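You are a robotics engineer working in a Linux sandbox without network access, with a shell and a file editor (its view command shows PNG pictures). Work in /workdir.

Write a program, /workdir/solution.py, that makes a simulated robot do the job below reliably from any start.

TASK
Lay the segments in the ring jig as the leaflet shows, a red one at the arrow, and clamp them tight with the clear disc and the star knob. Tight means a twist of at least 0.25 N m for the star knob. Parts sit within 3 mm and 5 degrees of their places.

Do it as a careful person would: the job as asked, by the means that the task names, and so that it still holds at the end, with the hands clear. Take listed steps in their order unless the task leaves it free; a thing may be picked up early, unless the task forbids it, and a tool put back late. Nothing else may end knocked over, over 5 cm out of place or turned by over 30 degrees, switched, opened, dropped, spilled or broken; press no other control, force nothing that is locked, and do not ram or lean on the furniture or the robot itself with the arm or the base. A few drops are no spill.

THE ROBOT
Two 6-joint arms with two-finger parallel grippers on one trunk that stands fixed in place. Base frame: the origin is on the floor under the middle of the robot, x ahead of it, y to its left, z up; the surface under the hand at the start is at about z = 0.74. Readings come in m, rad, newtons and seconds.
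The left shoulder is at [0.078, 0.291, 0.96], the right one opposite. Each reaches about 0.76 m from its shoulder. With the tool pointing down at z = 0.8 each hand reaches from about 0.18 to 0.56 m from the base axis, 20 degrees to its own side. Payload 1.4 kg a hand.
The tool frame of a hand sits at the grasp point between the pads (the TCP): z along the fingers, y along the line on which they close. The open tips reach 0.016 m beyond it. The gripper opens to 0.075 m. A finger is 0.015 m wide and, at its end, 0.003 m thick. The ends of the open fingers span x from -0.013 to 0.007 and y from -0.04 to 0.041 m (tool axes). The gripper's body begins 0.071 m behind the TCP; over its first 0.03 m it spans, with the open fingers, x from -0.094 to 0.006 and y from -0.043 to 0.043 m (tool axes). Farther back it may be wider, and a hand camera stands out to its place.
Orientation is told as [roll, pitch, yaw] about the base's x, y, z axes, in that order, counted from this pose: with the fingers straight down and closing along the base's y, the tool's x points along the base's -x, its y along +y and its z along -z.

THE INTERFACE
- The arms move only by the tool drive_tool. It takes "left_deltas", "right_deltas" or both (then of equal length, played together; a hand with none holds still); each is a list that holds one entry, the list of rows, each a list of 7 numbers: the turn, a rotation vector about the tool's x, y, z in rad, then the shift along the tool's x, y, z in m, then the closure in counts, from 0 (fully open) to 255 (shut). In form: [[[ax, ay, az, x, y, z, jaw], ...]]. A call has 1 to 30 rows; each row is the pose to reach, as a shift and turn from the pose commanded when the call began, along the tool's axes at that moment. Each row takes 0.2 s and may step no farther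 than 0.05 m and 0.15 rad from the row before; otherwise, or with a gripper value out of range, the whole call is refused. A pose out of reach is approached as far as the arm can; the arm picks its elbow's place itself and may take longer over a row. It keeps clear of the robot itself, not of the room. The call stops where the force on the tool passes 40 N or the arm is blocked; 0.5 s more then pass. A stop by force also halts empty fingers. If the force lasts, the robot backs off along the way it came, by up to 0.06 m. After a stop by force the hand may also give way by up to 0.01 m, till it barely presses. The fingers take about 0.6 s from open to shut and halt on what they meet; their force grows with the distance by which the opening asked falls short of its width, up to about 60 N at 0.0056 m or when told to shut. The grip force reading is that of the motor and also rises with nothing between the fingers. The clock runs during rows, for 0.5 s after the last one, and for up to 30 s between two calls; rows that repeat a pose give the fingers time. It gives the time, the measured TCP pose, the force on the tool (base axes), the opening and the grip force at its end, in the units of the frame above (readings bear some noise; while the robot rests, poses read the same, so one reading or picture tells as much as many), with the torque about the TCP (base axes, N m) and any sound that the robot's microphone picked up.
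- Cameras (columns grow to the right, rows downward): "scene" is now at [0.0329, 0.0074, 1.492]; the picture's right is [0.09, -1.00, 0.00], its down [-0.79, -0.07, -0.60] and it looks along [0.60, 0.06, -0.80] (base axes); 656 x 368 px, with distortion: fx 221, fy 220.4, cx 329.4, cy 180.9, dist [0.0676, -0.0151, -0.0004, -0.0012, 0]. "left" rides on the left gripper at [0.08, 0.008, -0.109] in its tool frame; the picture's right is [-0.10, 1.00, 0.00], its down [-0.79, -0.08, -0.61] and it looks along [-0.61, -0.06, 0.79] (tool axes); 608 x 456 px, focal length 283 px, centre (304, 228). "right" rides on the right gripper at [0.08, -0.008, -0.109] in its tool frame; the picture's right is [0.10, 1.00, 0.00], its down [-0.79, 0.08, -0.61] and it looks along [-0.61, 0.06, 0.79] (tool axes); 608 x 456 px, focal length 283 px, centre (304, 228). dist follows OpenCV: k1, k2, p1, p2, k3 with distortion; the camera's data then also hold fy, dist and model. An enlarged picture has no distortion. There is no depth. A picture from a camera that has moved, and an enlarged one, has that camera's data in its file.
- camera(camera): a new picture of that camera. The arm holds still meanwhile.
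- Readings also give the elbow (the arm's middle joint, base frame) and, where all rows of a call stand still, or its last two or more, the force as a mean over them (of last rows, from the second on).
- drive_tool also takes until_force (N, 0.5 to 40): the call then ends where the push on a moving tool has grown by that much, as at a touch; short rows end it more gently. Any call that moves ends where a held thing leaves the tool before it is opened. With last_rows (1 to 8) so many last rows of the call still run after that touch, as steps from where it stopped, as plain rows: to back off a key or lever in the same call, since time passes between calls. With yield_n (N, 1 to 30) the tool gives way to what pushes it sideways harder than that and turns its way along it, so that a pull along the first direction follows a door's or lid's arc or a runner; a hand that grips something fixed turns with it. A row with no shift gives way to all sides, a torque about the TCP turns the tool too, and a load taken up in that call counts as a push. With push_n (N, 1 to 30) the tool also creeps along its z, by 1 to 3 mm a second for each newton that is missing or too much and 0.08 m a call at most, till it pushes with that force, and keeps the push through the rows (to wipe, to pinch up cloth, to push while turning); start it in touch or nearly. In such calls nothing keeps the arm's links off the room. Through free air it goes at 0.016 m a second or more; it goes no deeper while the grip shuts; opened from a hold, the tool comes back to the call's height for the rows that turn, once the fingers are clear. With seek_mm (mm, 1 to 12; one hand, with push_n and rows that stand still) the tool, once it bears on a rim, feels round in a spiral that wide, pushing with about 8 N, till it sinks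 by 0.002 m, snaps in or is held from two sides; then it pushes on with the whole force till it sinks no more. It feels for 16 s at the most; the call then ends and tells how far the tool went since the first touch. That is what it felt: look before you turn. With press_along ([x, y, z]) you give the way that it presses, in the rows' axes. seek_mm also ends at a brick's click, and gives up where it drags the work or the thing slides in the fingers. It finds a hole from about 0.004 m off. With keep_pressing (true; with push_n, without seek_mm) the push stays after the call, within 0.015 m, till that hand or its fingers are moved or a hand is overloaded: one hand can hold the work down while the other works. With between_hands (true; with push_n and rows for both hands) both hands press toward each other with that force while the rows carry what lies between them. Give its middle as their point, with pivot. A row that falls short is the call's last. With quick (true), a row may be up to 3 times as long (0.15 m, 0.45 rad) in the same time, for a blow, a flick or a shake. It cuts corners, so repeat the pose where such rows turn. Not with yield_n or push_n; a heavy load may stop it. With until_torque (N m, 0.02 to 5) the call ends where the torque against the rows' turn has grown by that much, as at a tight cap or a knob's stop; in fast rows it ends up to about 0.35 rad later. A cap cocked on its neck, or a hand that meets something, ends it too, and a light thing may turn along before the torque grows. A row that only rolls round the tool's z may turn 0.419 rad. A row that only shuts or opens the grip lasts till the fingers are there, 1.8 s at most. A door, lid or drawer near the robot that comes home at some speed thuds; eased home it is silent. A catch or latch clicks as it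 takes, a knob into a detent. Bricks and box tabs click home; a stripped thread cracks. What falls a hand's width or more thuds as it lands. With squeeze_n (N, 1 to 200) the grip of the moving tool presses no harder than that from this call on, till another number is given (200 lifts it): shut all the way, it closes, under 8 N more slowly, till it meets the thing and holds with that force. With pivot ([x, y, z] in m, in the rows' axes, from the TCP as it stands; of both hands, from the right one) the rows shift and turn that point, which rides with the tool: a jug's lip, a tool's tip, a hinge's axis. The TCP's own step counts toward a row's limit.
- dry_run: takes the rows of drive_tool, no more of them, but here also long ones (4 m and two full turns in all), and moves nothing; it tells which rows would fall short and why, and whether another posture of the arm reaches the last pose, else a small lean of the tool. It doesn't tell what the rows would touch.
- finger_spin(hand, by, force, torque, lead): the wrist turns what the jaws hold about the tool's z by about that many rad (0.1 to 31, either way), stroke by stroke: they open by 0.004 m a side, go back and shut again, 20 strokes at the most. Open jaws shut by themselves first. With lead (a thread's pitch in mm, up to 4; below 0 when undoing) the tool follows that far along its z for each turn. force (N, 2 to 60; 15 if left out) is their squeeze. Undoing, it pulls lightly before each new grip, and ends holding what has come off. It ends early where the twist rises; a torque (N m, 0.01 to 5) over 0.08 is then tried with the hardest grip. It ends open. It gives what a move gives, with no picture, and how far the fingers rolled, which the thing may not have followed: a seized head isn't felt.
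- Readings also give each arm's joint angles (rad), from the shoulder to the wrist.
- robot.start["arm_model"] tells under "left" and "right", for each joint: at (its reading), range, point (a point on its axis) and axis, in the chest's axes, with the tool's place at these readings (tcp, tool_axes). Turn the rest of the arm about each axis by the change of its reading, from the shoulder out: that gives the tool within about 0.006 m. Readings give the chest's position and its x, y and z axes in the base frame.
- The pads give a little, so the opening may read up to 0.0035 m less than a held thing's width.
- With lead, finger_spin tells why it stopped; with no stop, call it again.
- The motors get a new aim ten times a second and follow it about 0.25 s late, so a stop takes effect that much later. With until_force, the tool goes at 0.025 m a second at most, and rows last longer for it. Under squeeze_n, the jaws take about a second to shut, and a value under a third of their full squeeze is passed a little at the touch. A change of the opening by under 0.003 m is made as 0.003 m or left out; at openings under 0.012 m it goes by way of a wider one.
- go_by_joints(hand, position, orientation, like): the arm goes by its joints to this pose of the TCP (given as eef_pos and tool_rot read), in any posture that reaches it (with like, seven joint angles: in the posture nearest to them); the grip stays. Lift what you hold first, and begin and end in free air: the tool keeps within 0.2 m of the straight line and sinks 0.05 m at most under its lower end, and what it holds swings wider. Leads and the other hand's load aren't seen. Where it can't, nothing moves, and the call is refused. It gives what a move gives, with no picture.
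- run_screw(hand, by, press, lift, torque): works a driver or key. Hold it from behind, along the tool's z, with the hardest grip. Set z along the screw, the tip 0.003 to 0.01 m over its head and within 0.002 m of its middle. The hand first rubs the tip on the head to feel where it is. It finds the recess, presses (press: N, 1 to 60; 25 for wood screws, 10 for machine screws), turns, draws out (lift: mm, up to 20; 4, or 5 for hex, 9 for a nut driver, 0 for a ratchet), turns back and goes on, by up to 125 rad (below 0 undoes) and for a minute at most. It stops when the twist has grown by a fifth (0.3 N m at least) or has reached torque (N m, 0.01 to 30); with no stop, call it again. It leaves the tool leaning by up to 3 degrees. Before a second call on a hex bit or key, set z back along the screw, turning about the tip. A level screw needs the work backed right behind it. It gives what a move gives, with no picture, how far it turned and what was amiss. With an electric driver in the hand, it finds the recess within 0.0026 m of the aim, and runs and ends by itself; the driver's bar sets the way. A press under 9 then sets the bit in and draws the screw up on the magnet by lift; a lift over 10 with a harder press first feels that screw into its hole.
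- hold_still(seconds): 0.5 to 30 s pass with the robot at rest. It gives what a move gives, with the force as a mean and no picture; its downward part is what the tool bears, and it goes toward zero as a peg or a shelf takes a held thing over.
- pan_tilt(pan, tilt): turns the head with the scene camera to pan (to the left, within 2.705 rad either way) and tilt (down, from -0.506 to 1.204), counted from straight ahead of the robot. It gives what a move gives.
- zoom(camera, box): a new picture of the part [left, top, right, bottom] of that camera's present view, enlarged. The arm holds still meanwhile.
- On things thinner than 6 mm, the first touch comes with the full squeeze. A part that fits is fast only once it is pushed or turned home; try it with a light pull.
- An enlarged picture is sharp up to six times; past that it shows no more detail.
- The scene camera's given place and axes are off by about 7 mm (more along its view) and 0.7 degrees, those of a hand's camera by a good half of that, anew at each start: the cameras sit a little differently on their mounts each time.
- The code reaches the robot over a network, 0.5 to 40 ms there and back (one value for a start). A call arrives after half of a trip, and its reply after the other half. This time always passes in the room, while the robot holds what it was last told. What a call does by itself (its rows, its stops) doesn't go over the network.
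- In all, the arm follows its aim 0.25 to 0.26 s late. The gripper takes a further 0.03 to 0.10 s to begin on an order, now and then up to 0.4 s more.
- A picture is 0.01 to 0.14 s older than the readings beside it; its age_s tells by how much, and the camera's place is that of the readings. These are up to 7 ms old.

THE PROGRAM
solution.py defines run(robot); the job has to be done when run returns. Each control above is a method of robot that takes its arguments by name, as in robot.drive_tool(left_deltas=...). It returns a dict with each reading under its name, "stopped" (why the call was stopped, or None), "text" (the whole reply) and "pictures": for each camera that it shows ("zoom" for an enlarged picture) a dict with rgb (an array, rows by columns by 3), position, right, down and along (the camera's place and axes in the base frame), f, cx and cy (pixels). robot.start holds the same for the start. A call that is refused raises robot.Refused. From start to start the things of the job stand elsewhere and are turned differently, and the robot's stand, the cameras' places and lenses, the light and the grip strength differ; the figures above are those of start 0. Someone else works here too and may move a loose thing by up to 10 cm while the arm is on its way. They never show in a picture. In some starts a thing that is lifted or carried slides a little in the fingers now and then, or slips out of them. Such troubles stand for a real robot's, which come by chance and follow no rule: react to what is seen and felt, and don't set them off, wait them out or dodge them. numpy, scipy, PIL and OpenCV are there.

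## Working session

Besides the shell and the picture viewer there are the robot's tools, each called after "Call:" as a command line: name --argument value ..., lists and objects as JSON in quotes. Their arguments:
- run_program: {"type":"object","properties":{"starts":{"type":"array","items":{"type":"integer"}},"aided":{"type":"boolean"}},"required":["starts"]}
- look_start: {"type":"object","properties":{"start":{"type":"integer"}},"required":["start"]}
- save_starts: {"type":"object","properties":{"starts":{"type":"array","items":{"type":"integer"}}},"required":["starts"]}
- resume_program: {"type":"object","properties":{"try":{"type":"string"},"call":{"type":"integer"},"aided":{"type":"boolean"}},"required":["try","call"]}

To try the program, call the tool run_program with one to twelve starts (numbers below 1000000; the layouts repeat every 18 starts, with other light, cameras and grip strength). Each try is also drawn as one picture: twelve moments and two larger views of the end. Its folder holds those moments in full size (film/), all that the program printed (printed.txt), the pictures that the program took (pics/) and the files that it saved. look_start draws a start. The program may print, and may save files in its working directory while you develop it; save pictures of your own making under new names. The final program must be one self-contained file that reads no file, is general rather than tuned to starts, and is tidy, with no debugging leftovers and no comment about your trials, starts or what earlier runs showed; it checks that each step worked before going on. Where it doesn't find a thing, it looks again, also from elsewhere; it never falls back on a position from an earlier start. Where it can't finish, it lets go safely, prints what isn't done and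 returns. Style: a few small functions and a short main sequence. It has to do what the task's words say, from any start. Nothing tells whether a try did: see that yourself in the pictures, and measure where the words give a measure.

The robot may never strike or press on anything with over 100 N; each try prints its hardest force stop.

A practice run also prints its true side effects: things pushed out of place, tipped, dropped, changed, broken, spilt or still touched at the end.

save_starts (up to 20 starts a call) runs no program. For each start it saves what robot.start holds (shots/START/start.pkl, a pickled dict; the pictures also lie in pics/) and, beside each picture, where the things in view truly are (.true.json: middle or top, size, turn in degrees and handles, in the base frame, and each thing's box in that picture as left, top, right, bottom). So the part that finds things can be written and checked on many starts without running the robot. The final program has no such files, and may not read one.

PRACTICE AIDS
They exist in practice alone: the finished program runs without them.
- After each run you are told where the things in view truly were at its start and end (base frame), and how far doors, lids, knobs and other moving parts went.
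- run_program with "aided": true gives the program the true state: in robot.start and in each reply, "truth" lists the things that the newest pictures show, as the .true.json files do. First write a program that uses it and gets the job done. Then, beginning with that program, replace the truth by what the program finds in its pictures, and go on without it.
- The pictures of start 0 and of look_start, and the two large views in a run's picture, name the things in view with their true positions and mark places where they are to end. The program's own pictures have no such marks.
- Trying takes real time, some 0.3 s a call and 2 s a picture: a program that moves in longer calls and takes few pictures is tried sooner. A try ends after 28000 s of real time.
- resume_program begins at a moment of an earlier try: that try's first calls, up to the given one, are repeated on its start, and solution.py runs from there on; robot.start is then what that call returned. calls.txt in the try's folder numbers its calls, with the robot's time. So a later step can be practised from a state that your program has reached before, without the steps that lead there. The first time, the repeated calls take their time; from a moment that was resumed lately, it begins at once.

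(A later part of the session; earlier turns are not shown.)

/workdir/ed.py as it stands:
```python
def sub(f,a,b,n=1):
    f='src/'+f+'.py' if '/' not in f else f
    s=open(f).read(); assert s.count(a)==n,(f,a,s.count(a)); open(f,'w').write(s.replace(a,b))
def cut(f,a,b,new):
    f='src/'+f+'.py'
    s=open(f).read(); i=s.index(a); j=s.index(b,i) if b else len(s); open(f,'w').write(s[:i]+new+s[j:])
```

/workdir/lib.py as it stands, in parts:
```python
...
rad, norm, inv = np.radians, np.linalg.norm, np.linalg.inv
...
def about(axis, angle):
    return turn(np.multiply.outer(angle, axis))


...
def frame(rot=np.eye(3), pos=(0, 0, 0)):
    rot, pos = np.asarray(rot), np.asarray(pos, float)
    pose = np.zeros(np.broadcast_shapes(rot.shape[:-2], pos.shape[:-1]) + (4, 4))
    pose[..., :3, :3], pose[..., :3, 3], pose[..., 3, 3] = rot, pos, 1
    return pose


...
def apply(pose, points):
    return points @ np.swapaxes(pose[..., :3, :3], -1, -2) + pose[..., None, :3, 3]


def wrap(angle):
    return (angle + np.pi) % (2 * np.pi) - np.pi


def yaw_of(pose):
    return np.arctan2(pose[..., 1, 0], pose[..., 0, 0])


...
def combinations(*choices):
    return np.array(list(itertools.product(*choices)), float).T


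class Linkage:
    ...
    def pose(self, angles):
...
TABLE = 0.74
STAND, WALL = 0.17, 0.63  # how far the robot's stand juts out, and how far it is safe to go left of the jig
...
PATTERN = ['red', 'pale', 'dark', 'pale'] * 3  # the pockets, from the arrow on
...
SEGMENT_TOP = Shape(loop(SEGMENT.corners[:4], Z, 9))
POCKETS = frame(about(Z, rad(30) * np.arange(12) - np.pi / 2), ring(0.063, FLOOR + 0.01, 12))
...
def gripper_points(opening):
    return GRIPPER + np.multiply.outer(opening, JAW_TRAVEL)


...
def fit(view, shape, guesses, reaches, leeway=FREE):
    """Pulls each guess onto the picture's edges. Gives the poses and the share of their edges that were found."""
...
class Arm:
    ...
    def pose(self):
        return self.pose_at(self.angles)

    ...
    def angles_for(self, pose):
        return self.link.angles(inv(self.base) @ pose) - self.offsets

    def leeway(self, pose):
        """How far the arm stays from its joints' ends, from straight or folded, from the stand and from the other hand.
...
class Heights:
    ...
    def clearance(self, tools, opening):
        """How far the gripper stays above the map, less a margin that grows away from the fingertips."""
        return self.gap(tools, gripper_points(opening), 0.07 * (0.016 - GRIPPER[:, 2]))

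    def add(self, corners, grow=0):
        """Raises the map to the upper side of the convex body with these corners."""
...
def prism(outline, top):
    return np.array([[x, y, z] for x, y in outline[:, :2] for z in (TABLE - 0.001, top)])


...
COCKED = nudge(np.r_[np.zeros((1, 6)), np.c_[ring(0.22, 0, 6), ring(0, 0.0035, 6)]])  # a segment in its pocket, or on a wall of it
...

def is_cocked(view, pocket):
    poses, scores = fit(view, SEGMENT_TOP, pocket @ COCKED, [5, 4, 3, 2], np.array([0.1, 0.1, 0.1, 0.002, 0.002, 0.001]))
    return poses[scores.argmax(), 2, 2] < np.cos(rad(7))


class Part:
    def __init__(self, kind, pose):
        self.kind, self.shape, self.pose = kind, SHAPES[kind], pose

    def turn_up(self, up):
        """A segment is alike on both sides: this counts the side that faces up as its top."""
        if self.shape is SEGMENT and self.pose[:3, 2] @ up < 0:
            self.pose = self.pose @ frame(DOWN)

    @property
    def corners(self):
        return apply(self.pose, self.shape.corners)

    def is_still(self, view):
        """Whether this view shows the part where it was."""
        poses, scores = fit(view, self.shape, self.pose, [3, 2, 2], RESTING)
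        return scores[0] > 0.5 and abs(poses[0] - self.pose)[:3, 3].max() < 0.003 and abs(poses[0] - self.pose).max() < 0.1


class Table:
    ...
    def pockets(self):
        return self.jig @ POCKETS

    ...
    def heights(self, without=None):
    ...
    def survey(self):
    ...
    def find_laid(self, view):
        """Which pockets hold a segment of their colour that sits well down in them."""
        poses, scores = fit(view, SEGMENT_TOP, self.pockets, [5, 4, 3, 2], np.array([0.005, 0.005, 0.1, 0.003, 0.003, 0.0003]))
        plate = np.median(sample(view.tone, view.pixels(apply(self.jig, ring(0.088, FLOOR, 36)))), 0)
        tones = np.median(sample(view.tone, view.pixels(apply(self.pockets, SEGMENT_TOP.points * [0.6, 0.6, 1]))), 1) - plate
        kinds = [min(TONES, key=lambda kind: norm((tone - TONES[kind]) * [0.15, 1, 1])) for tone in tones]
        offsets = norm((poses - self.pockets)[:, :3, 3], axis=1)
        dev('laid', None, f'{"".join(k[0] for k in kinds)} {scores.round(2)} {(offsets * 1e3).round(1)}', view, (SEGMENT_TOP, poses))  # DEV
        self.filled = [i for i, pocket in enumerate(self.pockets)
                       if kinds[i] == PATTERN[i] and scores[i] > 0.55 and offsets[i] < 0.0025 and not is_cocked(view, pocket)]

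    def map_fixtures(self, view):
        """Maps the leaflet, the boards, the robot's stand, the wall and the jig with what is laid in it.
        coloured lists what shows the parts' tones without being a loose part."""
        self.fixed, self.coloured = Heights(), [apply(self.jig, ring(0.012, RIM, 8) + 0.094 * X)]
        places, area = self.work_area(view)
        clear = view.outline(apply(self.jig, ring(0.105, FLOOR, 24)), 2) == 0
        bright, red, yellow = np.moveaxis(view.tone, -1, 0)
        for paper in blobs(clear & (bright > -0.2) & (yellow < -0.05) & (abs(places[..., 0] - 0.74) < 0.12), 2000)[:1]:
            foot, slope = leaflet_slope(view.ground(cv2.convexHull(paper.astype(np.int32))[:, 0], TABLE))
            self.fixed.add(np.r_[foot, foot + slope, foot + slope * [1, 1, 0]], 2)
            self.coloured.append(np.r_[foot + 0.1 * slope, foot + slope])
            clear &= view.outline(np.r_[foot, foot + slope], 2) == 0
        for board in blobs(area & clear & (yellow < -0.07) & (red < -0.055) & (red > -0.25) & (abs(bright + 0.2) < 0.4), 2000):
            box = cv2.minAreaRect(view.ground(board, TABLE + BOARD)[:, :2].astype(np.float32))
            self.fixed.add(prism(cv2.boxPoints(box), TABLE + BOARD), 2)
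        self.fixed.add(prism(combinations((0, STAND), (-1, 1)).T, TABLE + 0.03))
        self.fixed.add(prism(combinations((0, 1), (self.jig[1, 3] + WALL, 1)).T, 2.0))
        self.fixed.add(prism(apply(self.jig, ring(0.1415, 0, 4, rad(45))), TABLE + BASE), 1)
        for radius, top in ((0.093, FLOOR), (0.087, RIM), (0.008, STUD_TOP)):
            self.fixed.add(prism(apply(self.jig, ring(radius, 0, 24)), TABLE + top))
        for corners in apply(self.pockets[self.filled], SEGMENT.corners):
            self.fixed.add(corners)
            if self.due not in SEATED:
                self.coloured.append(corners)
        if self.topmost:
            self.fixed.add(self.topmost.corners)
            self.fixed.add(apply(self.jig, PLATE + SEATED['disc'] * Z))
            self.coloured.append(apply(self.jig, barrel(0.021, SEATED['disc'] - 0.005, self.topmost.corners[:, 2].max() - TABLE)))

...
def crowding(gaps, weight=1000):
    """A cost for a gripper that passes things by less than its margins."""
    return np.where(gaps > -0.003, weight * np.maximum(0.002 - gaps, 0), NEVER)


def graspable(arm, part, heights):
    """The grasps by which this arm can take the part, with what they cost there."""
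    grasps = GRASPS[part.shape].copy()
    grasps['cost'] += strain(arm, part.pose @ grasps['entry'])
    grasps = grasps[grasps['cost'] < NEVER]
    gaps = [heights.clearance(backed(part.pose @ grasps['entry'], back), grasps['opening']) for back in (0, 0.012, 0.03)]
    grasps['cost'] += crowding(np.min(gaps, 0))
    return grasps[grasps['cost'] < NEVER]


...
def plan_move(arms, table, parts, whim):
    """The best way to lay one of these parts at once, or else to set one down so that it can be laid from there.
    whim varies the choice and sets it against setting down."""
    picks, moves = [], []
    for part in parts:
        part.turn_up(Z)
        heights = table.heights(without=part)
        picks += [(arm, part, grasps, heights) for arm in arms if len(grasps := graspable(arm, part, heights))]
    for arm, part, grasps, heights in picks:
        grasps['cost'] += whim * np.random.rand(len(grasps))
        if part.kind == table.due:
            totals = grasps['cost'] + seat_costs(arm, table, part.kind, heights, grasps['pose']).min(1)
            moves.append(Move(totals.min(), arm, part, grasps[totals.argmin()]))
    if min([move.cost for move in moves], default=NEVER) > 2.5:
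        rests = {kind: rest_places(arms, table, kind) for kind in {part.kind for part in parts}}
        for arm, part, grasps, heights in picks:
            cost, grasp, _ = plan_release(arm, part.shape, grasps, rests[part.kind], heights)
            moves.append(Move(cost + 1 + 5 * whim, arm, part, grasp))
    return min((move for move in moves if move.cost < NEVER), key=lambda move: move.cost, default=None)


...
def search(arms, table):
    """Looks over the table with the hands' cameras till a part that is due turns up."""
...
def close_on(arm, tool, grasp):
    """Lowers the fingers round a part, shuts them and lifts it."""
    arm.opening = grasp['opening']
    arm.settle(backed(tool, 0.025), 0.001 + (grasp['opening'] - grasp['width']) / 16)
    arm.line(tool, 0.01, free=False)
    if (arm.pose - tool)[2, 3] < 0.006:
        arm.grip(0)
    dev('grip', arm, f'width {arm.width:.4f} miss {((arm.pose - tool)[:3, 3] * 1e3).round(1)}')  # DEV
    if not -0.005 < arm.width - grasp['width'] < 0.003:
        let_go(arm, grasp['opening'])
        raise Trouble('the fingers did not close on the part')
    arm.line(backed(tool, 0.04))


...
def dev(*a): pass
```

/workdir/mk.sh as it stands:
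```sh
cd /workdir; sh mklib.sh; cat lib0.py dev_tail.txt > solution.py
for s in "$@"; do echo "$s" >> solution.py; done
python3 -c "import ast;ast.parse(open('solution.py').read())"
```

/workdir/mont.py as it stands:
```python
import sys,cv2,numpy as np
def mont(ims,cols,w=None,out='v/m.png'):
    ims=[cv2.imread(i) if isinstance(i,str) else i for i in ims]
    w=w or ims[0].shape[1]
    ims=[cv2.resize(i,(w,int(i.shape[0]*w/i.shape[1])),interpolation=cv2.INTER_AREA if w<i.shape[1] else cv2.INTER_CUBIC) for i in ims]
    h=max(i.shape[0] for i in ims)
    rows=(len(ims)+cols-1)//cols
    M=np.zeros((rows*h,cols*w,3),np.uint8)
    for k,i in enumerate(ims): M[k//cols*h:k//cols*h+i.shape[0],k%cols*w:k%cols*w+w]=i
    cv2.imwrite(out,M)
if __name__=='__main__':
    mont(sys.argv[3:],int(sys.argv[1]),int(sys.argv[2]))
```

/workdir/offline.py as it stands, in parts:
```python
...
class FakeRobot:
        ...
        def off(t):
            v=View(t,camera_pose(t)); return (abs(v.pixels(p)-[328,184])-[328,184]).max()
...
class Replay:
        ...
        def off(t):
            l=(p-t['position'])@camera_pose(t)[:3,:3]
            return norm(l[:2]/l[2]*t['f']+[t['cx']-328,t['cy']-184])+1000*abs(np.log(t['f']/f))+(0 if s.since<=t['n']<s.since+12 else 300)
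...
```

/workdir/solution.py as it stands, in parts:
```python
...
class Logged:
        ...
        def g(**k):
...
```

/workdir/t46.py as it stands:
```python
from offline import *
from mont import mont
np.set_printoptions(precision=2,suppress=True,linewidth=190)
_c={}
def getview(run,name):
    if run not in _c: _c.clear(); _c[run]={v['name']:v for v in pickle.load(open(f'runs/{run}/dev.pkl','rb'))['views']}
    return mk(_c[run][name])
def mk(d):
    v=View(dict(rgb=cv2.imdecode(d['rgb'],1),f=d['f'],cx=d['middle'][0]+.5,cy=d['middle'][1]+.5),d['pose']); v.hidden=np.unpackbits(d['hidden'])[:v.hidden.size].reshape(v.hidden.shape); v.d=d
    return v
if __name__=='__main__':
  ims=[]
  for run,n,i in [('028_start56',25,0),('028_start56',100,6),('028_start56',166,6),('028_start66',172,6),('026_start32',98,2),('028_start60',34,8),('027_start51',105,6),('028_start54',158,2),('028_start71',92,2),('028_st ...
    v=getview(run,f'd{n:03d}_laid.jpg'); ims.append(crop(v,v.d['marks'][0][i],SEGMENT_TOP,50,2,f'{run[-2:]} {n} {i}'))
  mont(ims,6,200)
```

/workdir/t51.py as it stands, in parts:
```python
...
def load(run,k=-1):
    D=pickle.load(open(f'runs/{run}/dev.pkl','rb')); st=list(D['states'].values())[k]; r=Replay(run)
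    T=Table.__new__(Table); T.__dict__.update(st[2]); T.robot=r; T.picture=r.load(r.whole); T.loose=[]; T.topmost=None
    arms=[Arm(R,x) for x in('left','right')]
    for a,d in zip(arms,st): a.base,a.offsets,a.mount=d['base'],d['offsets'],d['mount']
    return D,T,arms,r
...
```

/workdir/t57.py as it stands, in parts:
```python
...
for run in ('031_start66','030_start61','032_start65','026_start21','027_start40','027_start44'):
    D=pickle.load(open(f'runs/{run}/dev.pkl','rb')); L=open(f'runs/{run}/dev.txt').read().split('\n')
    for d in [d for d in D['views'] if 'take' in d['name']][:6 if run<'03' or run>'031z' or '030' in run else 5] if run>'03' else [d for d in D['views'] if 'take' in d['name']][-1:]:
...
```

```bash
cd /workdir; grep -c FORCED runs/033_*/dev.txt | tr '\n' ' '; echo; grep " move \| grip \| take \|FORCED" runs/033_start89/dev.txt | tail -33 | cut -c1-100 | sed 's/^\[\([0-9]*\) [0-9]*s\]/\1/'; echo; grep -B3 "TROUBLE" runs/033_start82/dev.txt | grep " move \| grip \|reach\|FORCED" | cut -c1-100 | sed 's/^\[\([0-9]*\) [0-9]*s\]/\1/'
```

```text
runs/033_start72/dev.txt:6 runs/033_start73/dev.txt:3 runs/033_start75/dev.txt:8 runs/033_start77/dev.txt:3 runs/033_start78/dev.txt:6 runs/033_start80/dev.txt:5 runs/033_start82/dev.txt:2 runs/033_start83/dev.txt:4 runs/033_start84/dev.txt:6 runs/033_start86/dev.txt:3 runs/033_start87/dev.txt:3 runs/033_start89/dev.txt:4 
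360 take r 0.82 off [-3.1  3.4  0.7] 1.3deg d078_take.jpg
364 grip r width 0.0290 miss [ 0.6  1.7 -0.5] 
369 FORCED row 6/9 at [ 0.509 -0.118  0.876]
375 move l dark at [ 0.529 -0.04   0.758] c4.4 w30/48 tilt0 
379 take l 0.82 off [-1.1  1.1 -0.8] 0.4deg d081_take.jpg
385 grip l width 0.0330 miss [ 4.1 -0.9  4.2] 
393 move l dark at [ 0.533 -0.04   0.757] c6.0 w30/48 tilt0 
397 take l 0.82 off [-1.   1.4 -0.4] 0.3deg d083_take.jpg
402 grip l width 0.0334 miss [ 2.7 -0.3  3.1] 
410 move l dark at [ 0.536 -0.039  0.757] c7.8 w30/48 tilt0 
414 take l 0.82 off [-1.7  1.1 -0.2] 0.3deg d085_take.jpg
418 grip l width 0.0332 miss [ 3.6 -1.7  1.5] 
426 move l dark at [ 0.539 -0.038  0.757] c9.3 w30/48 tilt0 
430 take l 0.83 off [-1.2  1.1 -0.9] 0.4deg d087_take.jpg
435 grip l width 0.0334 miss [ 2.1  0.6 -2.7] 
443 move l dark at [ 0.54  -0.038  0.757] c10.8 w30/48 tilt0 
447 take l 0.82 off [-1.4  1.  -0.7] 0.3deg d089_take.jpg
452 grip l width 0.0330 miss [ 2.6 -1.  -1.4] 
460 move l dark at [ 0.542 -0.038  0.757] c12.4 w30/48 tilt0 
464 take l 0.82 off [-1.3  1.  -0.2] 0.3deg d091_take.jpg
469 grip l width 0.0330 miss [ 1.9 -0.9  2.6] 
477 move l dark at [ 0.544 -0.037  0.756] c14.0 w30/48 tilt0 
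481 take l 0.83 off [-1.5  1.1 -0.2] 0.4deg d093_take.jpg
487 grip l width 0.0334 miss [ 5.5 -1.7  3.9] 
495 move l dark at [ 0.549 -0.036  0.756] c16.1 w30/48 tilt0 
499 take l 0.81 off [-1.   1.1 -0.6] 0.3deg d095_take.jpg
502 grip l width 0.0480 miss [ 7.4 -3.7 11.8] 
510 move l dark at [ 0.549 -0.036  0.756] c17.7 w30/48 tilt0 
514 take l 0.82 off [-1.3  1.4 -0.3] 0.8deg d097_take.jpg
520 grip l width 0.0334 miss [-3.   0.4 -5.1] 
528 move l dark at [ 0.546 -0.035  0.756] c18.9 w30/48 tilt0 
532 take l 0.83 off [-1.1  1.2 -0.9] 0.4deg d099_take.jpg
538 grip l width 0.0330 miss [-1.5 -0.2 -2.5] 

167 move r red at [ 0.308 -0.108  0.75 ] c0.8 w30/48 tilt0 
174 grip r width 0.0000 miss [-1.8 -0.1 -0.7] 
325 FORCED row 1/30 at [0.312 0.028 0.869]
331 move r dark at [ 0.274 -0.007  0.75 ] c2.0 w30/48 tilt0 
337 TROUBLE  the right arm stopped: right hand out of reach, approached as far as the arm can
343 move r dark at [ 0.274 -0.007  0.75 ] c2.2 w30/48 tilt0 
349 TROUBLE  the right arm stopped: right hand out of reach, approached as far as the arm can
355 move r dark at [ 0.274 -0.007  0.75 ] c2.4 w30/48 tilt0 
362 TROUBLE  the right arm stopped: right hand out of reach, approached as far as the arm can
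368 move r dark at [ 0.274 -0.007  0.75 ] c2.1 w30/48 tilt0 
374 TROUBLE  the right arm stopped: right hand out of reach, approached as far as the arm can
380 move r dark at [ 0.274 -0.007  0.75 ] c2.1 w30/48 tilt0 
386 TROUBLE  the right arm stopped: right hand out of reach, approached as far as the arm can
392 move r dark at [ 0.274 -0.007  0.75 ] c2.5 w30/48 tilt0 
399 TROUBLE  the right arm stopped: right hand out of reach, approached as far as the arm can
538 move r dark at [ 0.432 -0.158  0.777] c0.8 w30/48 tilt0 
546 grip r width 0.0000 miss [-0.4  0.5 -2.1] 
554 move r dark at [ 0.432 -0.158  0.777] c0.8 w30/48 tilt0 
561 grip r width 0.0000 miss [-0.8  1.2 -1.6] 
577 move r dark at [ 0.431 -0.154  0.776] c0.9 w30/48 tilt0 
584 grip r width 0.0000 miss [-2.1 -0.6 -1.9] 
592 move r dark at [ 0.432 -0.158  0.777] c0.9 w30/48 tilt0 
601 grip r width 0.0000 miss [-0.9 -0.3 -0.2] 
609 move r dark at [ 0.432 -0.158  0.777] c0.9 w30/48 tilt0 
616 grip r width 0.0000 miss [-2.4 -0.2 -3.3] 
632 move r dark at [ 0.43  -0.169  0.804] c19.2 w30/48 tilt0 
639 grip r width 0.0000 miss [-1.3  0.6 -2.3] 
647 move r dark at [ 0.432 -0.158  0.777] c0.9 w30/48 tilt0 
654 grip r width 0.0000 miss [ 0.1 -0.2 -0.3] 
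662 move r dark at [ 0.432 -0.158  0.777] c0.9 w30/48 tilt0 
669 grip r width 0.0000 miss [-1.3 -0.  -1.2] 
677 move r dark at [ 0.432 -0.158  0.777] c1.0 w30/48 tilt0 
684 grip r width 0.0000 miss [-0.8  0.6 -0.9] 
731 move r dark at [ 0.42  -0.154  0.791] c1.7 w30/48 tilt0 
739 grip r width 0.0000 miss [-0.3  0.   0.3] 
747 move r dark at [ 0.423 -0.155  0.794] c1.3 w30/48 tilt0 
754 grip r width 0.0000 miss [ 1.   1.2 -1.4] 
766 move r dark at [ 0.434 -0.158  0.782] c1.4 w30/48 tilt0 
773 grip r width 0.0000 miss [12.   5.6  3.1] 
803 move r dark at [ 0.426 -0.155  0.795] c1.0 w30/48 tilt0 
810 grip r width 0.0000 miss [-1.7  1.3 -2.7] 
897 FORCED row 0/9 at [ 0.48  -0.095  0.852]
```

```bash
cd /workdir && grep -v "topmost\| jig \| state\| hold " runs/033_start82/dev.txt | awk -F'[][ ]' '$2>=495 && $2<=575' | cut -c1-170 | sed 's/^\[\([0-9]*\) [0-9]*s\]/\1/'; python3 mont.py 3 520 runs/033_start89/d081_take.jpg runs/033_start89/d091_take.jpg runs/033_start89/d098_laid.jpg $(grep -A2 "^\[538 .* move" runs/033_start82/dev.txt | grep -o "d[0-9]*_take.jpg" | sed 's|^|runs/033_start82/|') $(grep -B3 "^\[538 .* move" runs/033_start82/dev.txt | grep -o "d[0-9]*_laid.jpg" | sed 's|^|runs/033_start82/|') $(grep -A2 "^\[803 .* move" runs/033_start82/dev.txt | grep -o "d[0-9]*_take.jpg" | sed 's|^|runs/033_start82/|'); sed -n 334,338p runs/033_start82/calls.txt
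```

```text
496 seen r [-0.4  0.7 10.8] 
497 down r [-0.5 -0.3  1.4] 
499 seen r [-0.5 -0.2  1.6] 
506 laid  redprederedp [0.91 0.3  0.72 0.86 0.91 0.47 0.78 0.46 0.88 0.33 0.85 0.86] [0.5 2.4 0.5 0.3 0.3 2.1 0.5 1.7 0.5 1.9 0.5 0.3] d110_laid.jpg
506 survey  filled [0, 2, 3, 4, 6, 8, 10, 11] loose DKpppp 
506 move l pale at [0.57  0.28  0.768] c1.6 w30/48 tilt0 
510 take l 0.85 off [2.2 2.1 2.1] 1.3deg d111_take.jpg
514 grip l width 0.0291 miss [ 1.1 -0.7 -0.5] 
517 place l 4 0.77 
524 above l [ 0.1  0.1 26.3] 
525 down l [ 2.9 -1.9  9. ] 
527 seen l [ 2.2 -2.4  9.2] 
528 down l [-1.1  0.2 -1.7] 
530 seen l [-0.9  0.1 -1.6] 
537 laid  redprederpdp [0.9  0.27 0.65 0.86 0.92 0.42 0.79 0.44 0.89 0.91 0.81 0.86] [0.3 1.9 0.3 0.3 0.3 1.7 0.5 1.8 0.6 0.8 0.1 0.2] d119_laid.jpg
538 survey  filled [0, 3, 4, 6, 8, 9, 10, 11] loose DKpppd 
538 move r dark at [ 0.432 -0.158  0.777] c0.8 w30/48 tilt0 
542 take r 0.74 off [0.4 1.4 5.2] 4.2deg d120_take.jpg
546 grip r width 0.0000 miss [-0.4  0.5 -2.1] 
548 TROUBLE  the fingers did not close on the part 
553 laid  redprederpdp [0.9  0.32 0.59 0.86 0.92 0.38 0.77 0.46 0.89 0.91 0.81 0.86] [0.3 1.2 0.4 0.4 0.4 0.8 0.7 1.8 0.7 0.6 0.2 0.2] d121_laid.jpg
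554 survey  filled [0, 3, 4, 6, 8, 9, 10, 11] loose DKpppd 
554 move r dark at [ 0.432 -0.158  0.777] c0.8 w30/48 tilt0 
558 take r 0.74 off [0.5 1.6 4.7] 3.5deg d122_take.jpg
561 grip r width 0.0000 miss [-0.8  1.2 -1.6] 
563 TROUBLE  the fingers did not close on the part 
568 laid  redprederpdp [0.9  0.3  0.68 0.86 0.92 0.44 0.79 0.44 0.89 0.91 0.81 0.86] [0.3 1.  0.4 0.4 0.4 1.9 0.7 1.7 0.7 0.7 0.2 0.2] d123_laid.jpg
569 survey  filled [0, 3, 4, 6, 8, 9, 10, 11] loose DKpppd 
569 move r dark at [ 0.432 -0.158  0.777] c0.9 w30/48 tilt0 
573 take r 0.74 off [-0.   1.2  8.5] 5.1deg d124_take.jpg
573 move r dark at [ 0.432 -0.157  0.785] c1.1 w30/48 tilt0 
334 438.1 s hold_still
335 438.1 s zoom
336 440.3 s drive_tool
337 441.2 s drive_tool
338 442.7 s drive_tool
```

View /workdir/v/m.png

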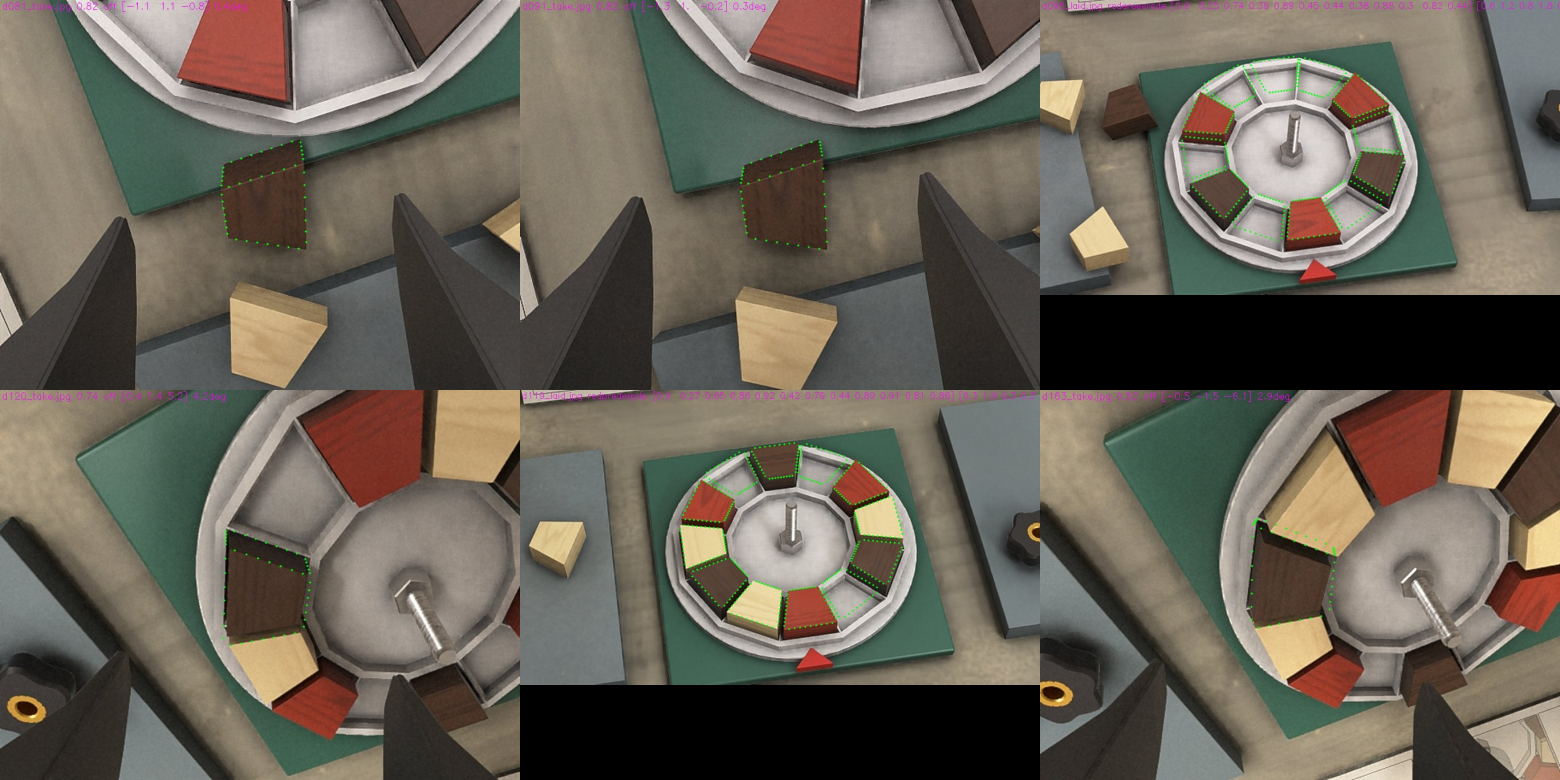

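```bash
cd /workdir && cat > t60.py <<'E'
from t46 import *
import glob,re,sys
out=[]
for run in sorted(glob.glob('runs/02[678]_*')+glob.glob('runs/033_*'))[int(sys.argv[1])::2]:
    D=pickle.load(open(run+'/dev.pkl','rb')); L={l.split()[-1]:l for l in open(run+'/dev.txt') if ' laid ' in l}
    for d in D['views']:
        if 'laid' not in d['name'] or not d['truth']: continue
        m=re.search(r'laid  (\w+) \[(.*?)\] \[(.*?)\]',L[d['name']]); kinds=m.group(1); sc=np.array(m.group(2).split(),float); off=np.array(m.group(3).split(),float)
        t=d['truth']; t=t['things'] if isinstance(t,dict) else t
        J=[x for x in t if x['name']=='ring jig']
        if not J: continue
        P=d['marks'][0]; v=mk(d); c=P[:,:3,3].mean(0); shift=np.array(J[0]['centre'])-c; shift[2]=0
        yaw=np.angle(np.exp(1j*(yaw_of(P)-yaw_of(POCKETS))).mean()); pockets=frame(about(Z,yaw),[*c[:2],TABLE])@POCKETS
        st=[s for n,s in D['states'].items()]
        jig=min((s[2]['jig'] for s in st),key=lambda j:norm(j[:2,3]-c[:2])+.05*abs(wrap(yaw_of(j)-yaw))); pockets=jig@POCKETS
        for i in range(12):
            if kinds[i]!=PATTERN[i][0] or sc[i]<.55 or off[i]>=2.5: continue
            segs=[np.array(x['centre']) for x in t if 'wood' in x['name']]; s=min(segs,key=lambda s:norm(s-shift-pockets[i,:3,3]))
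            poses, scores = fit(v, SEGMENT_TOP, pockets[i] @ COCKED, [5, 4, 3, 2], np.array([0.1, 0.1, 0.1, 0.002, 0.002, 0.001]))
            out.append((run[5:],d['name'],i,kinds[i],sc[i],off[i],s[2],scores,np.degrees(np.arccos(np.minimum(poses[:,2,2],1)))))
pickle.dump(out,open(f'cock{sys.argv[1]}.pkl','wb'))
E
(python3 t60.py 0 & python3 t60.py 1; wait); cat > t61.py <<'E'
import pickle,numpy as np
np.set_printoptions(precision=2,suppress=True,linewidth=200)
O=pickle.load(open('cock0.pkl','rb'))+pickle.load(open('cock1.pkl','rb')); print(len(O),sum(o[6]>.7675 for o in O))
last=None
for o in O:
    b=o[7].argmax(); flat=max([s for s,t in zip(o[7],o[8]) if t<7],default=0)
    if o[8][b]>7 or o[6]>.7675:
        print(*o[:7],f'best {o[7][b]:.2f} tilt {o[8][b]:.0f} flat {flat:.2f} margin {o[7][b]-o[4]:.2f}')
E
python3 t61.py | awk '{k=$1 $3; n[k]++; if(n[k]<=4) print}' | cut -c1-120
```

```text
5268 45
026_start21 d098_laid.jpg 2 d 0.86 0.2 0.766 best 0.78 tilt 13 flat 0.69 margin -0.08
026_start21 d110_laid.jpg 2 d 0.86 0.2 0.766 best 0.78 tilt 13 flat 0.67 margin -0.08
026_start21 d113_laid.jpg 2 d 0.86 0.2 0.766 best 0.77 tilt 14 flat 0.66 margin -0.09
026_start21 d158_laid.jpg 2 d 0.86 0.2 0.766 best 0.78 tilt 13 flat 0.67 margin -0.08
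028_start56 d025_laid.jpg 0 r 0.56 1.6 0.77 best 0.88 tilt 12 flat 0.49 margin 0.32
028_start56 d033_laid.jpg 0 r 0.57 1.5 0.77 best 0.88 tilt 12 flat 0.00 margin 0.31
028_start56 d036_laid.jpg 0 r 0.57 1.6 0.77 best 0.88 tilt 12 flat 0.00 margin 0.31
028_start56 d041_laid.jpg 0 r 0.57 1.6 0.77 best 0.88 tilt 12 flat 0.43 margin 0.31
028_start56 d133_laid.jpg 11 p 0.57 2.1 0.77 best 0.86 tilt 11 flat 0.70 margin 0.29
028_start60 d023_laid.jpg 8 r 0.61 1.9 0.77 best 0.89 tilt 11 flat 0.69 margin 0.28
028_start60 d031_laid.jpg 8 r 0.6 1.9 0.77 best 0.89 tilt 11 flat 0.67 margin 0.29
028_start60 d034_laid.jpg 8 r 0.59 1.9 0.77 best 0.89 tilt 11 flat 0.66 margin 0.30
028_start60 d036_laid.jpg 8 r 0.61 1.9 0.77 best 0.89 tilt 11 flat 0.66 margin 0.28
028_start64 d114_laid.jpg 2 d 0.69 0.8 0.766 best 0.72 tilt 11 flat 0.71 margin 0.03
028_start64 d123_laid.jpg 2 d 0.71 0.9 0.766 best 0.74 tilt 11 flat 0.72 margin 0.03
028_start64 d138_laid.jpg 2 d 0.73 0.9 0.766 best 0.76 tilt 11 flat 0.73 margin 0.03
028_start64 d141_laid.jpg 2 d 0.72 1.1 0.766 best 0.76 tilt 11 flat 0.71 margin 0.04
028_start66 d100_laid.jpg 6 d 0.6 0.9 0.77 best 0.80 tilt 11 flat 0.66 margin 0.20
028_start66 d103_laid.jpg 6 d 0.61 0.9 0.77 best 0.80 tilt 11 flat 0.66 margin 0.19
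028_start66 d116_laid.jpg 6 d 0.62 0.9 0.77 best 0.80 tilt 11 flat 0.65 margin 0.18
028_start66 d125_laid.jpg 6 d 0.61 0.8 0.77 best 0.80 tilt 11 flat 0.66 margin 0.19
033_start78 d034_laid.jpg 4 r 0.7 1.1 0.77 best 0.85 tilt 10 flat 0.74 margin 0.15
033_start82 d121_laid.jpg 2 d 0.59 0.4 0.766 best 0.65 tilt 16 flat 0.60 margin 0.06
033_start82 d150_laid.jpg 2 d 0.77 0.8 0.766 best 0.70 tilt 14 flat 0.64 margin -0.07
026_start32 d098_laid.jpg 2 d 0.58 0.3 0.766 best 0.75 tilt 14 flat 0.68 margin 0.17
026_start32 d107_laid.jpg 2 d 0.62 0.7 0.766 best 0.69 tilt 17 flat 0.69 margin 0.07
026_start32 d110_laid.jpg 2 d 0.68 0.4 0.766 best 0.69 tilt 18 flat 0.68 margin 0.01
026_start32 d131_laid.jpg 2 d 0.83 0.5 0.766 best 0.69 tilt 19 flat 0.68 margin -0.14
027_start53 d136_laid.jpg 2 d 0.78 0.7 0.766 best 0.66 tilt 17 flat 0.65 margin -0.12
028_start55 d140_laid.jpg 2 d 0.72 1.0 0.766 best 0.74 tilt 10 flat 0.73 margin 0.02
028_start57 d128_laid.jpg 2 d 0.86 0.4 0.766 best 0.76 tilt 17 flat 0.70 margin -0.10
028_start61 d140_laid.jpg 2 d 0.67 0.3 0.766 best 0.70 tilt 10 flat 0.67 margin 0.03
033_start73 d211_laid.jpg 2 d 0.69 0.6 0.766 best 0.78 tilt 13 flat 0.71 margin 0.09
033_start80 d023_laid.jpg 8 r 0.64 1.5 0.769 best 0.90 tilt 13 flat 0.54 margin 0.26
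033_start80 d188_laid.jpg 2 d 0.71 0.3 0.766 best 0.78 tilt 16 flat 0.75 margin 0.07
```

```bash
cd /workdir && cat > t62.py <<'E'
from t51 import *
def state(run,n):
    D=pickle.load(open(f'runs/{run}/dev.pkl','rb')); k=list(D['states']).index(n); return load(run,k)
for run,name,call,kind in (('033_start89','d081_take.jpg',375,'dark'),('033_start82',None,331,'dark')):
    D=pickle.load(open(f'runs/{run}/dev.pkl','rb')); keys=list(D['states']); k=max(i for i,n in enumerate(keys) if n<call)
    D,T,arms,r=load(run,k); r.since=[p['n'] for p in r.all if p['kind']=='zoom' and p['f']<700][k+2]
    T.survey(); T.loose=[Part(*p) for p in list(D['states'].values())[k+1][2]['loose']]
    line=[l for l in open(f'runs/{run}/dev.txt') if ' take ' in l and int(l[1:].split()[0])>call][0]; v=[v for v in D['views'] if v['name']==line.split()[-1]][0]
    part=Part(kind,v['marks'][0]); T.loose.append(part); H=T.heights(without=part)
    m=plan_move(arms,T,[part],0); g=m.grasp; tool=part.pose@g['entry']
    print(run,m.arm.side,m.cost,g['width'],g['opening'],'part',part.pose[:3].round(3).tolist()); print(' tool',tool[:3].round(3).tolist())
    print(' clearance mm',[round(H.clearance(tool,o)*1e3,1) for o in (.048,.04,.033,.03)],'min x',apply(tool,gripper_points(.048))[:,0].min(),'wrist',apply(tool,m.arm.link.wrist[None]),m.arm.angles_for(tool),m.arm.leeway(tool))
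    for a in arms:
        G=graspable(a,part,H)
        for w in np.unique(G['width']): print('  ',a.side,w,G['cost'][G['width']==w].min().round(1),end='')
    print()
E
python3 t62.py
```

```text
033_start89 left 2.8231053054929998 0.03 0.048 part [[0.248, -0.969, 0.0, 0.528], [0.899, 0.23, 0.373, -0.039], [-0.362, -0.092, 0.928, 0.757]]
 tool [[-0.245, -0.969, 0.032, 0.526], [-0.94, 0.23, -0.253, -0.039], [0.238, -0.092, -0.967, 0.769]]
 clearance mm [np.float64(5.1), np.float64(4.8), np.float64(-7.4), np.float64(-7.5)] min x 0.46313276732994035 wrist [[0.532 0.044 0.919]] [-0.509  1.249  0.527  1.2    0.19  -1.802] 0.19697722266742496
   left 0.03 0.7   right 0.03 0.6
033_start82 right 1.898926740703538 0.03 0.048 part [[-0.984, -0.175, -0.005, 0.275], [0.175, -0.984, -0.004, -0.006], [-0.004, -0.005, 1.0, 0.75]]
 tool [[-0.95, 0.175, 0.259, 0.27], [0.17, 0.984, -0.042, -0.005], [-0.263, 0.005, -0.965, 0.767]]
 clearance mm [np.float64(9.5), np.float64(9.5), np.float64(9.5), np.float64(9.5)] min x 0.12190341121696313 wrist [[ 0.269 -0.006  0.939]] [0.939 0.617 1.66  0.729 0.187 1.122] 0.11253708423797595
   left 0.03 0.5   left 0.037 4.6   left 0.038 1.8   right 0.03 0.5   right 0.037 4.4   right 0.038 1.7
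```

```bash
cd /workdir && python3 t21.py 19 20 21 24 28 32 33 35 > o_old.txt 2>&1; python3 - <<'E'
from ed import *
cut('f_table','def is_cocked','class Part','''def tilt_gain(view, pocket, level_score):
    """How much better the segment in a pocket fits as cocked on one of the walls than as lying level."""
    poses, scores = fit(view, SEGMENT_TOP, pocket @ COCKED, [5, 4, 3, 2], np.array([0.1, 0.1, 0.1, 0.002, 0.002, 0.001]))
    return scores.max() - scores[poses[:, 2, 2] > np.cos(rad(7))].max(initial=level_score)


''')
cut('f_table',"        self.filled = [i for i, pocket in enumerate(self.pockets)","    def map_fixtures",'''        trust = 0.1 * np.isin(range(12), self.filled)
        self.filled = [i for i, pocket in enumerate(self.pockets) if kinds[i] == PATTERN[i] and offsets[i] < 0.0025
                       and scores[i] > 0.55 - trust[i] and tilt_gain(view, pocket, scores[i]) < 0.09 + trust[i]]

''')
sub('f_table','''        self.fixed.add(prism(combinations((0, STAND), (-1, 1)).T, TABLE + 0.03))
''','''        for half_width, top in ((1, TABLE + 0.03), (0.12, 0.9)):
            self.fixed.add(prism(combinations((0, STAND), (-half_width, half_width)).T, top))
''')
sub('h_plan','''    grasps['cost'] += crowding(np.min(gaps, 0))
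''','''    shut = heights.clearance(part.pose @ grasps['entry'], grasps['width'] + 0.002)
    grasps['cost'] += crowding(np.min(gaps, 0)) + 3 * (shut < -0.003)
''')
sub('h_plan','''        grasps['cost'] += whim * np.random.rand(len(grasps))''','''        grasps['cost'] += whim * abs(grasps['pose'][:, :3, :3].reshape(-1, 9) @ np.random.randn(9))''')
sub('i_act',"if not -0.005 < arm.width - grasp['width'] < 0.003:","if abs(arm.width - grasp['width']) > 0.005:")
E
sh mk.sh; python3 t62.py | grep -v "^ tool" | cut -c1-200; python3 t21.py 19 20 21 24 28 32 33 35 > o_new.txt 2>&1; python3 - <<'E'
import re
for a,b in zip(open('o_old.txt'),open('o_new.txt')):
    A,B=a.strip().split(' | '),b.strip().split(' | ')
    f=lambda s:round(sum(map(float,re.findall(r' c([0-9.]+)',s))),1)
    print(a.split()[:2],b.split()[1],f(a),f(b),'STUCK' in b,[x for x in B[1:] if x not in A and float(re.search(r' c([0-9.]+)',x).group(1))>4])
E
cat > t63.py <<'E'
import pickle,numpy as np
O=pickle.load(open('cock0.pkl','rb'))+pickle.load(open('cock1.pkl','rb'))
g=np.array([o[7].max()-max([o[4]]+[s for s,t in zip(o[7],o[8]) if t<7]) for o in O]); c=np.array([o[6]>.7675 for o in O])
print('gain level',np.sort(g[~c])[-6:].round(3),'cocked',np.sort(g[c])[:6].round(3)); print('scores',np.sort([o[4] for o in O if o[6]<.7675])[:12],'off',np.sort([o[5] for o in O if o[6]<.7675])[-8:])
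E
python3 t63.py
```

```text
033_start89 left 3.1333995503612773 0.03 0.048 part [[0.248, -0.969, 0.0, 0.528], [0.899, 0.23, 0.373, -0.039], [-0.362, -0.092, 0.928, 0.757]]
 clearance mm [np.float64(5.3), np.float64(5.4), np.float64(5.3), np.float64(5.2)] min x 0.4548262770571048 wrist [[0.524 0.013 0.931]] [-0.566  1.237  0.507  1.126  0.427  1.251] 0.20466822884069208
   left 0.03 1.0   right 0.03 0.6
033_start82 right 2.4643169617771297 0.03 0.048 part [[-0.984, -0.175, -0.005, 0.275], [0.175, -0.984, -0.004, -0.006], [-0.004, -0.005, 1.0, 0.75]]
 clearance mm [np.float64(10.5), np.float64(10.5), np.float64(10.5), np.float64(10.5)] min x 0.18239927299973754 wrist [[ 0.254 -0.003  0.938]] [ 0.975  0.636  1.628  0.907 -0.169 -1.974] 0.0257100392
   left 0.03 0.5   left 0.037 4.6   left 0.038 1.8   right 0.03 0.5   right 0.037 4.4   right 0.038 1.7
['19', '19'] 19 35.3 35.3 False []
['20', '21'] 21 36.9 36.7 False []
['21', '21'] 21 43.0 43.1 False ['pL c4.7 w30 l27>[0.34 0.  ] tip40 drop0 l27']
['24', '20'] 20 40.7 40.7 False []
['28', '19'] 19 40.4 40.4 False []
['32', '20'] 20 45.0 45.0 False []
['33', '17'] 17 35.0 35.0 False []
['35', '19'] 19 38.9 38.9 False []
gain level [0.025 0.028 0.038 0.046 0.068 0.073] cocked [0.    0.    0.    0.111 0.126 0.127]
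scores [0.58 0.59 0.61 0.61 0.62 0.62 0.63 0.63 0.63 0.63 0.63 0.64] off [1.4 1.5 1.6 1.6 1.7 1.7 1.8 1.9]
```

```bash
cd /workdir && cat >> t63.py <<'E'
for o,x,k in zip(O,g,c):
    if k and x<.1: print(o[:7],o[7].round(2),o[8].round())
E
python3 t63.py | tail -3; grep -n "DEV" src/*.py | cut -c1-110; python3 -m pyflakes lib0.py 2>&1 | head -3; awk '{ if (length($0)>130) n++ } END {print n}' lib0.py
```

```text
('028_start66', 'd172_laid.jpg', 6, 'd', np.float64(0.57), np.float64(1.5), np.float64(0.77)) [0.59 0.63 0.74 0.75 0.42 0.52 0.6 ] [ 3.  8.  3.  3. 12. 23. 24.]
('028_start66', 'd175_laid.jpg', 6, 'd', np.float64(0.62), np.float64(1.6), np.float64(0.77)) [0.64 0.61 0.76 0.75 0.6  0.54 0.6 ] [ 2.  7.  3.  3.  6. 23. 24.]
('028_start66', 'd184_laid.jpg', 6, 'd', np.float64(0.58), np.float64(1.5), np.float64(0.77)) [0.6  0.53 0.76 0.75 0.65 0.53 0.59] [ 2.  7.  3.  3.  6. 20. 23.]
src/d_arm.py:9:LOG = []  # DEV
src/d_arm.py:101:        LOG.append(('line', self.side, start, pose, self.pose, self.angles_for(pose), self.an
src/d_arm.py:108:            start = self.pose  # DEV
src/d_arm.py:110:            LOG.append(('settle', self.side, start, pose, self.pose, goal, self.angles, self.
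src/f_table.py:247:        dev('topmost', None, f'{[(k, round(float(s), 2), ((p - self.jig)[:3, 3] * 1e3).roun
src/f_table.py:257:        dev('laid', None, f'{"".join(k[0] for k in kinds)} {scores.round(2)} {(offsets * 1e
src/f_table.py:309:                getattr(self, 'dev', []).append((kind, score, pose, close))  # DEV
src/g_cal.py:43:        dev('cal', arm, f'{score:.2f} {(seen - table.jig)[:3, 3].round(4)}', views[-1], (JIG, 
src/g_cal.py:51:    dev('calibrated', arm, str([len(sightings), np.sqrt((misses[:-4] ** 2).mean()).round(2), m
src/i_act.py:33:                dev('search', arm, ''.join(p.kind[0] for p in table.loose), view, *[(p.shape, 
src/i_act.py:44:    dev('grip', arm, f'width {arm.width:.4f} miss {((arm.pose - tool)[:3, 3] * 1e3).round(1)}'
src/i_act.py:61:        dev('move', arm, f'{part.kind} at {part.pose[:3, 3].round(3)} c{cost:.1f} w{grasp["wid
src/i_act.py:68:        dev('take', arm, f'{score:.2f} off {((seen - part.pose)[:3, 3] * 1e3).round(1)} {np.de
src/i_act.py:94:    dev('hold', arm, f'{score:.2f} moved {((seen - arm.held.pose)[:3, 3] * 1e3).round(1)} {np.
src/i_act.py:106:    dev('jig', arm, f'{score:.2f} off {((seen - jig)[:3, 3] * 1e3).round(1)} {np.degrees(angl
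src/i_act.py:130:        dev('down', arm, f'{(miss() * 1e3).round(1)}')  # DEV
src/i_act.py:132:        dev('seen', arm, f'{(miss() * 1e3).round(1)}')  # DEV
src/i_act.py:142:        dev('above', arm, f'{(miss() * 1e3).round(1)}')  # DEV
src/i_act.py:156:    dev('place', arm, f'{costs.argmin()} {costs.min():.2f}')  # DEV
src/i_act.py:221:                dev('tight', arm, f'{len(twists)} {twists[-8:]} {np.median(twists)}')  # DEV
src/i_act.py:224:        dev('stroke', arm, f'{arm.width} {twists[-len(tools) + 1:]}')  # DEV
src/j_main.py:41:    arms, table = dev_resume(robot, arms)  # DEV
src/j_main.py:47:            dev_state(arms, table)  # DEV
src/j_main.py:49:            dev('survey', None, f'filled {table.filled} loose {"".join(s.kind[0] if s.shape i
src/j_main.py:60:            dev('TROUBLE', None, str(trouble))  # DEV
python3.13: No module named pyflakes
27
```

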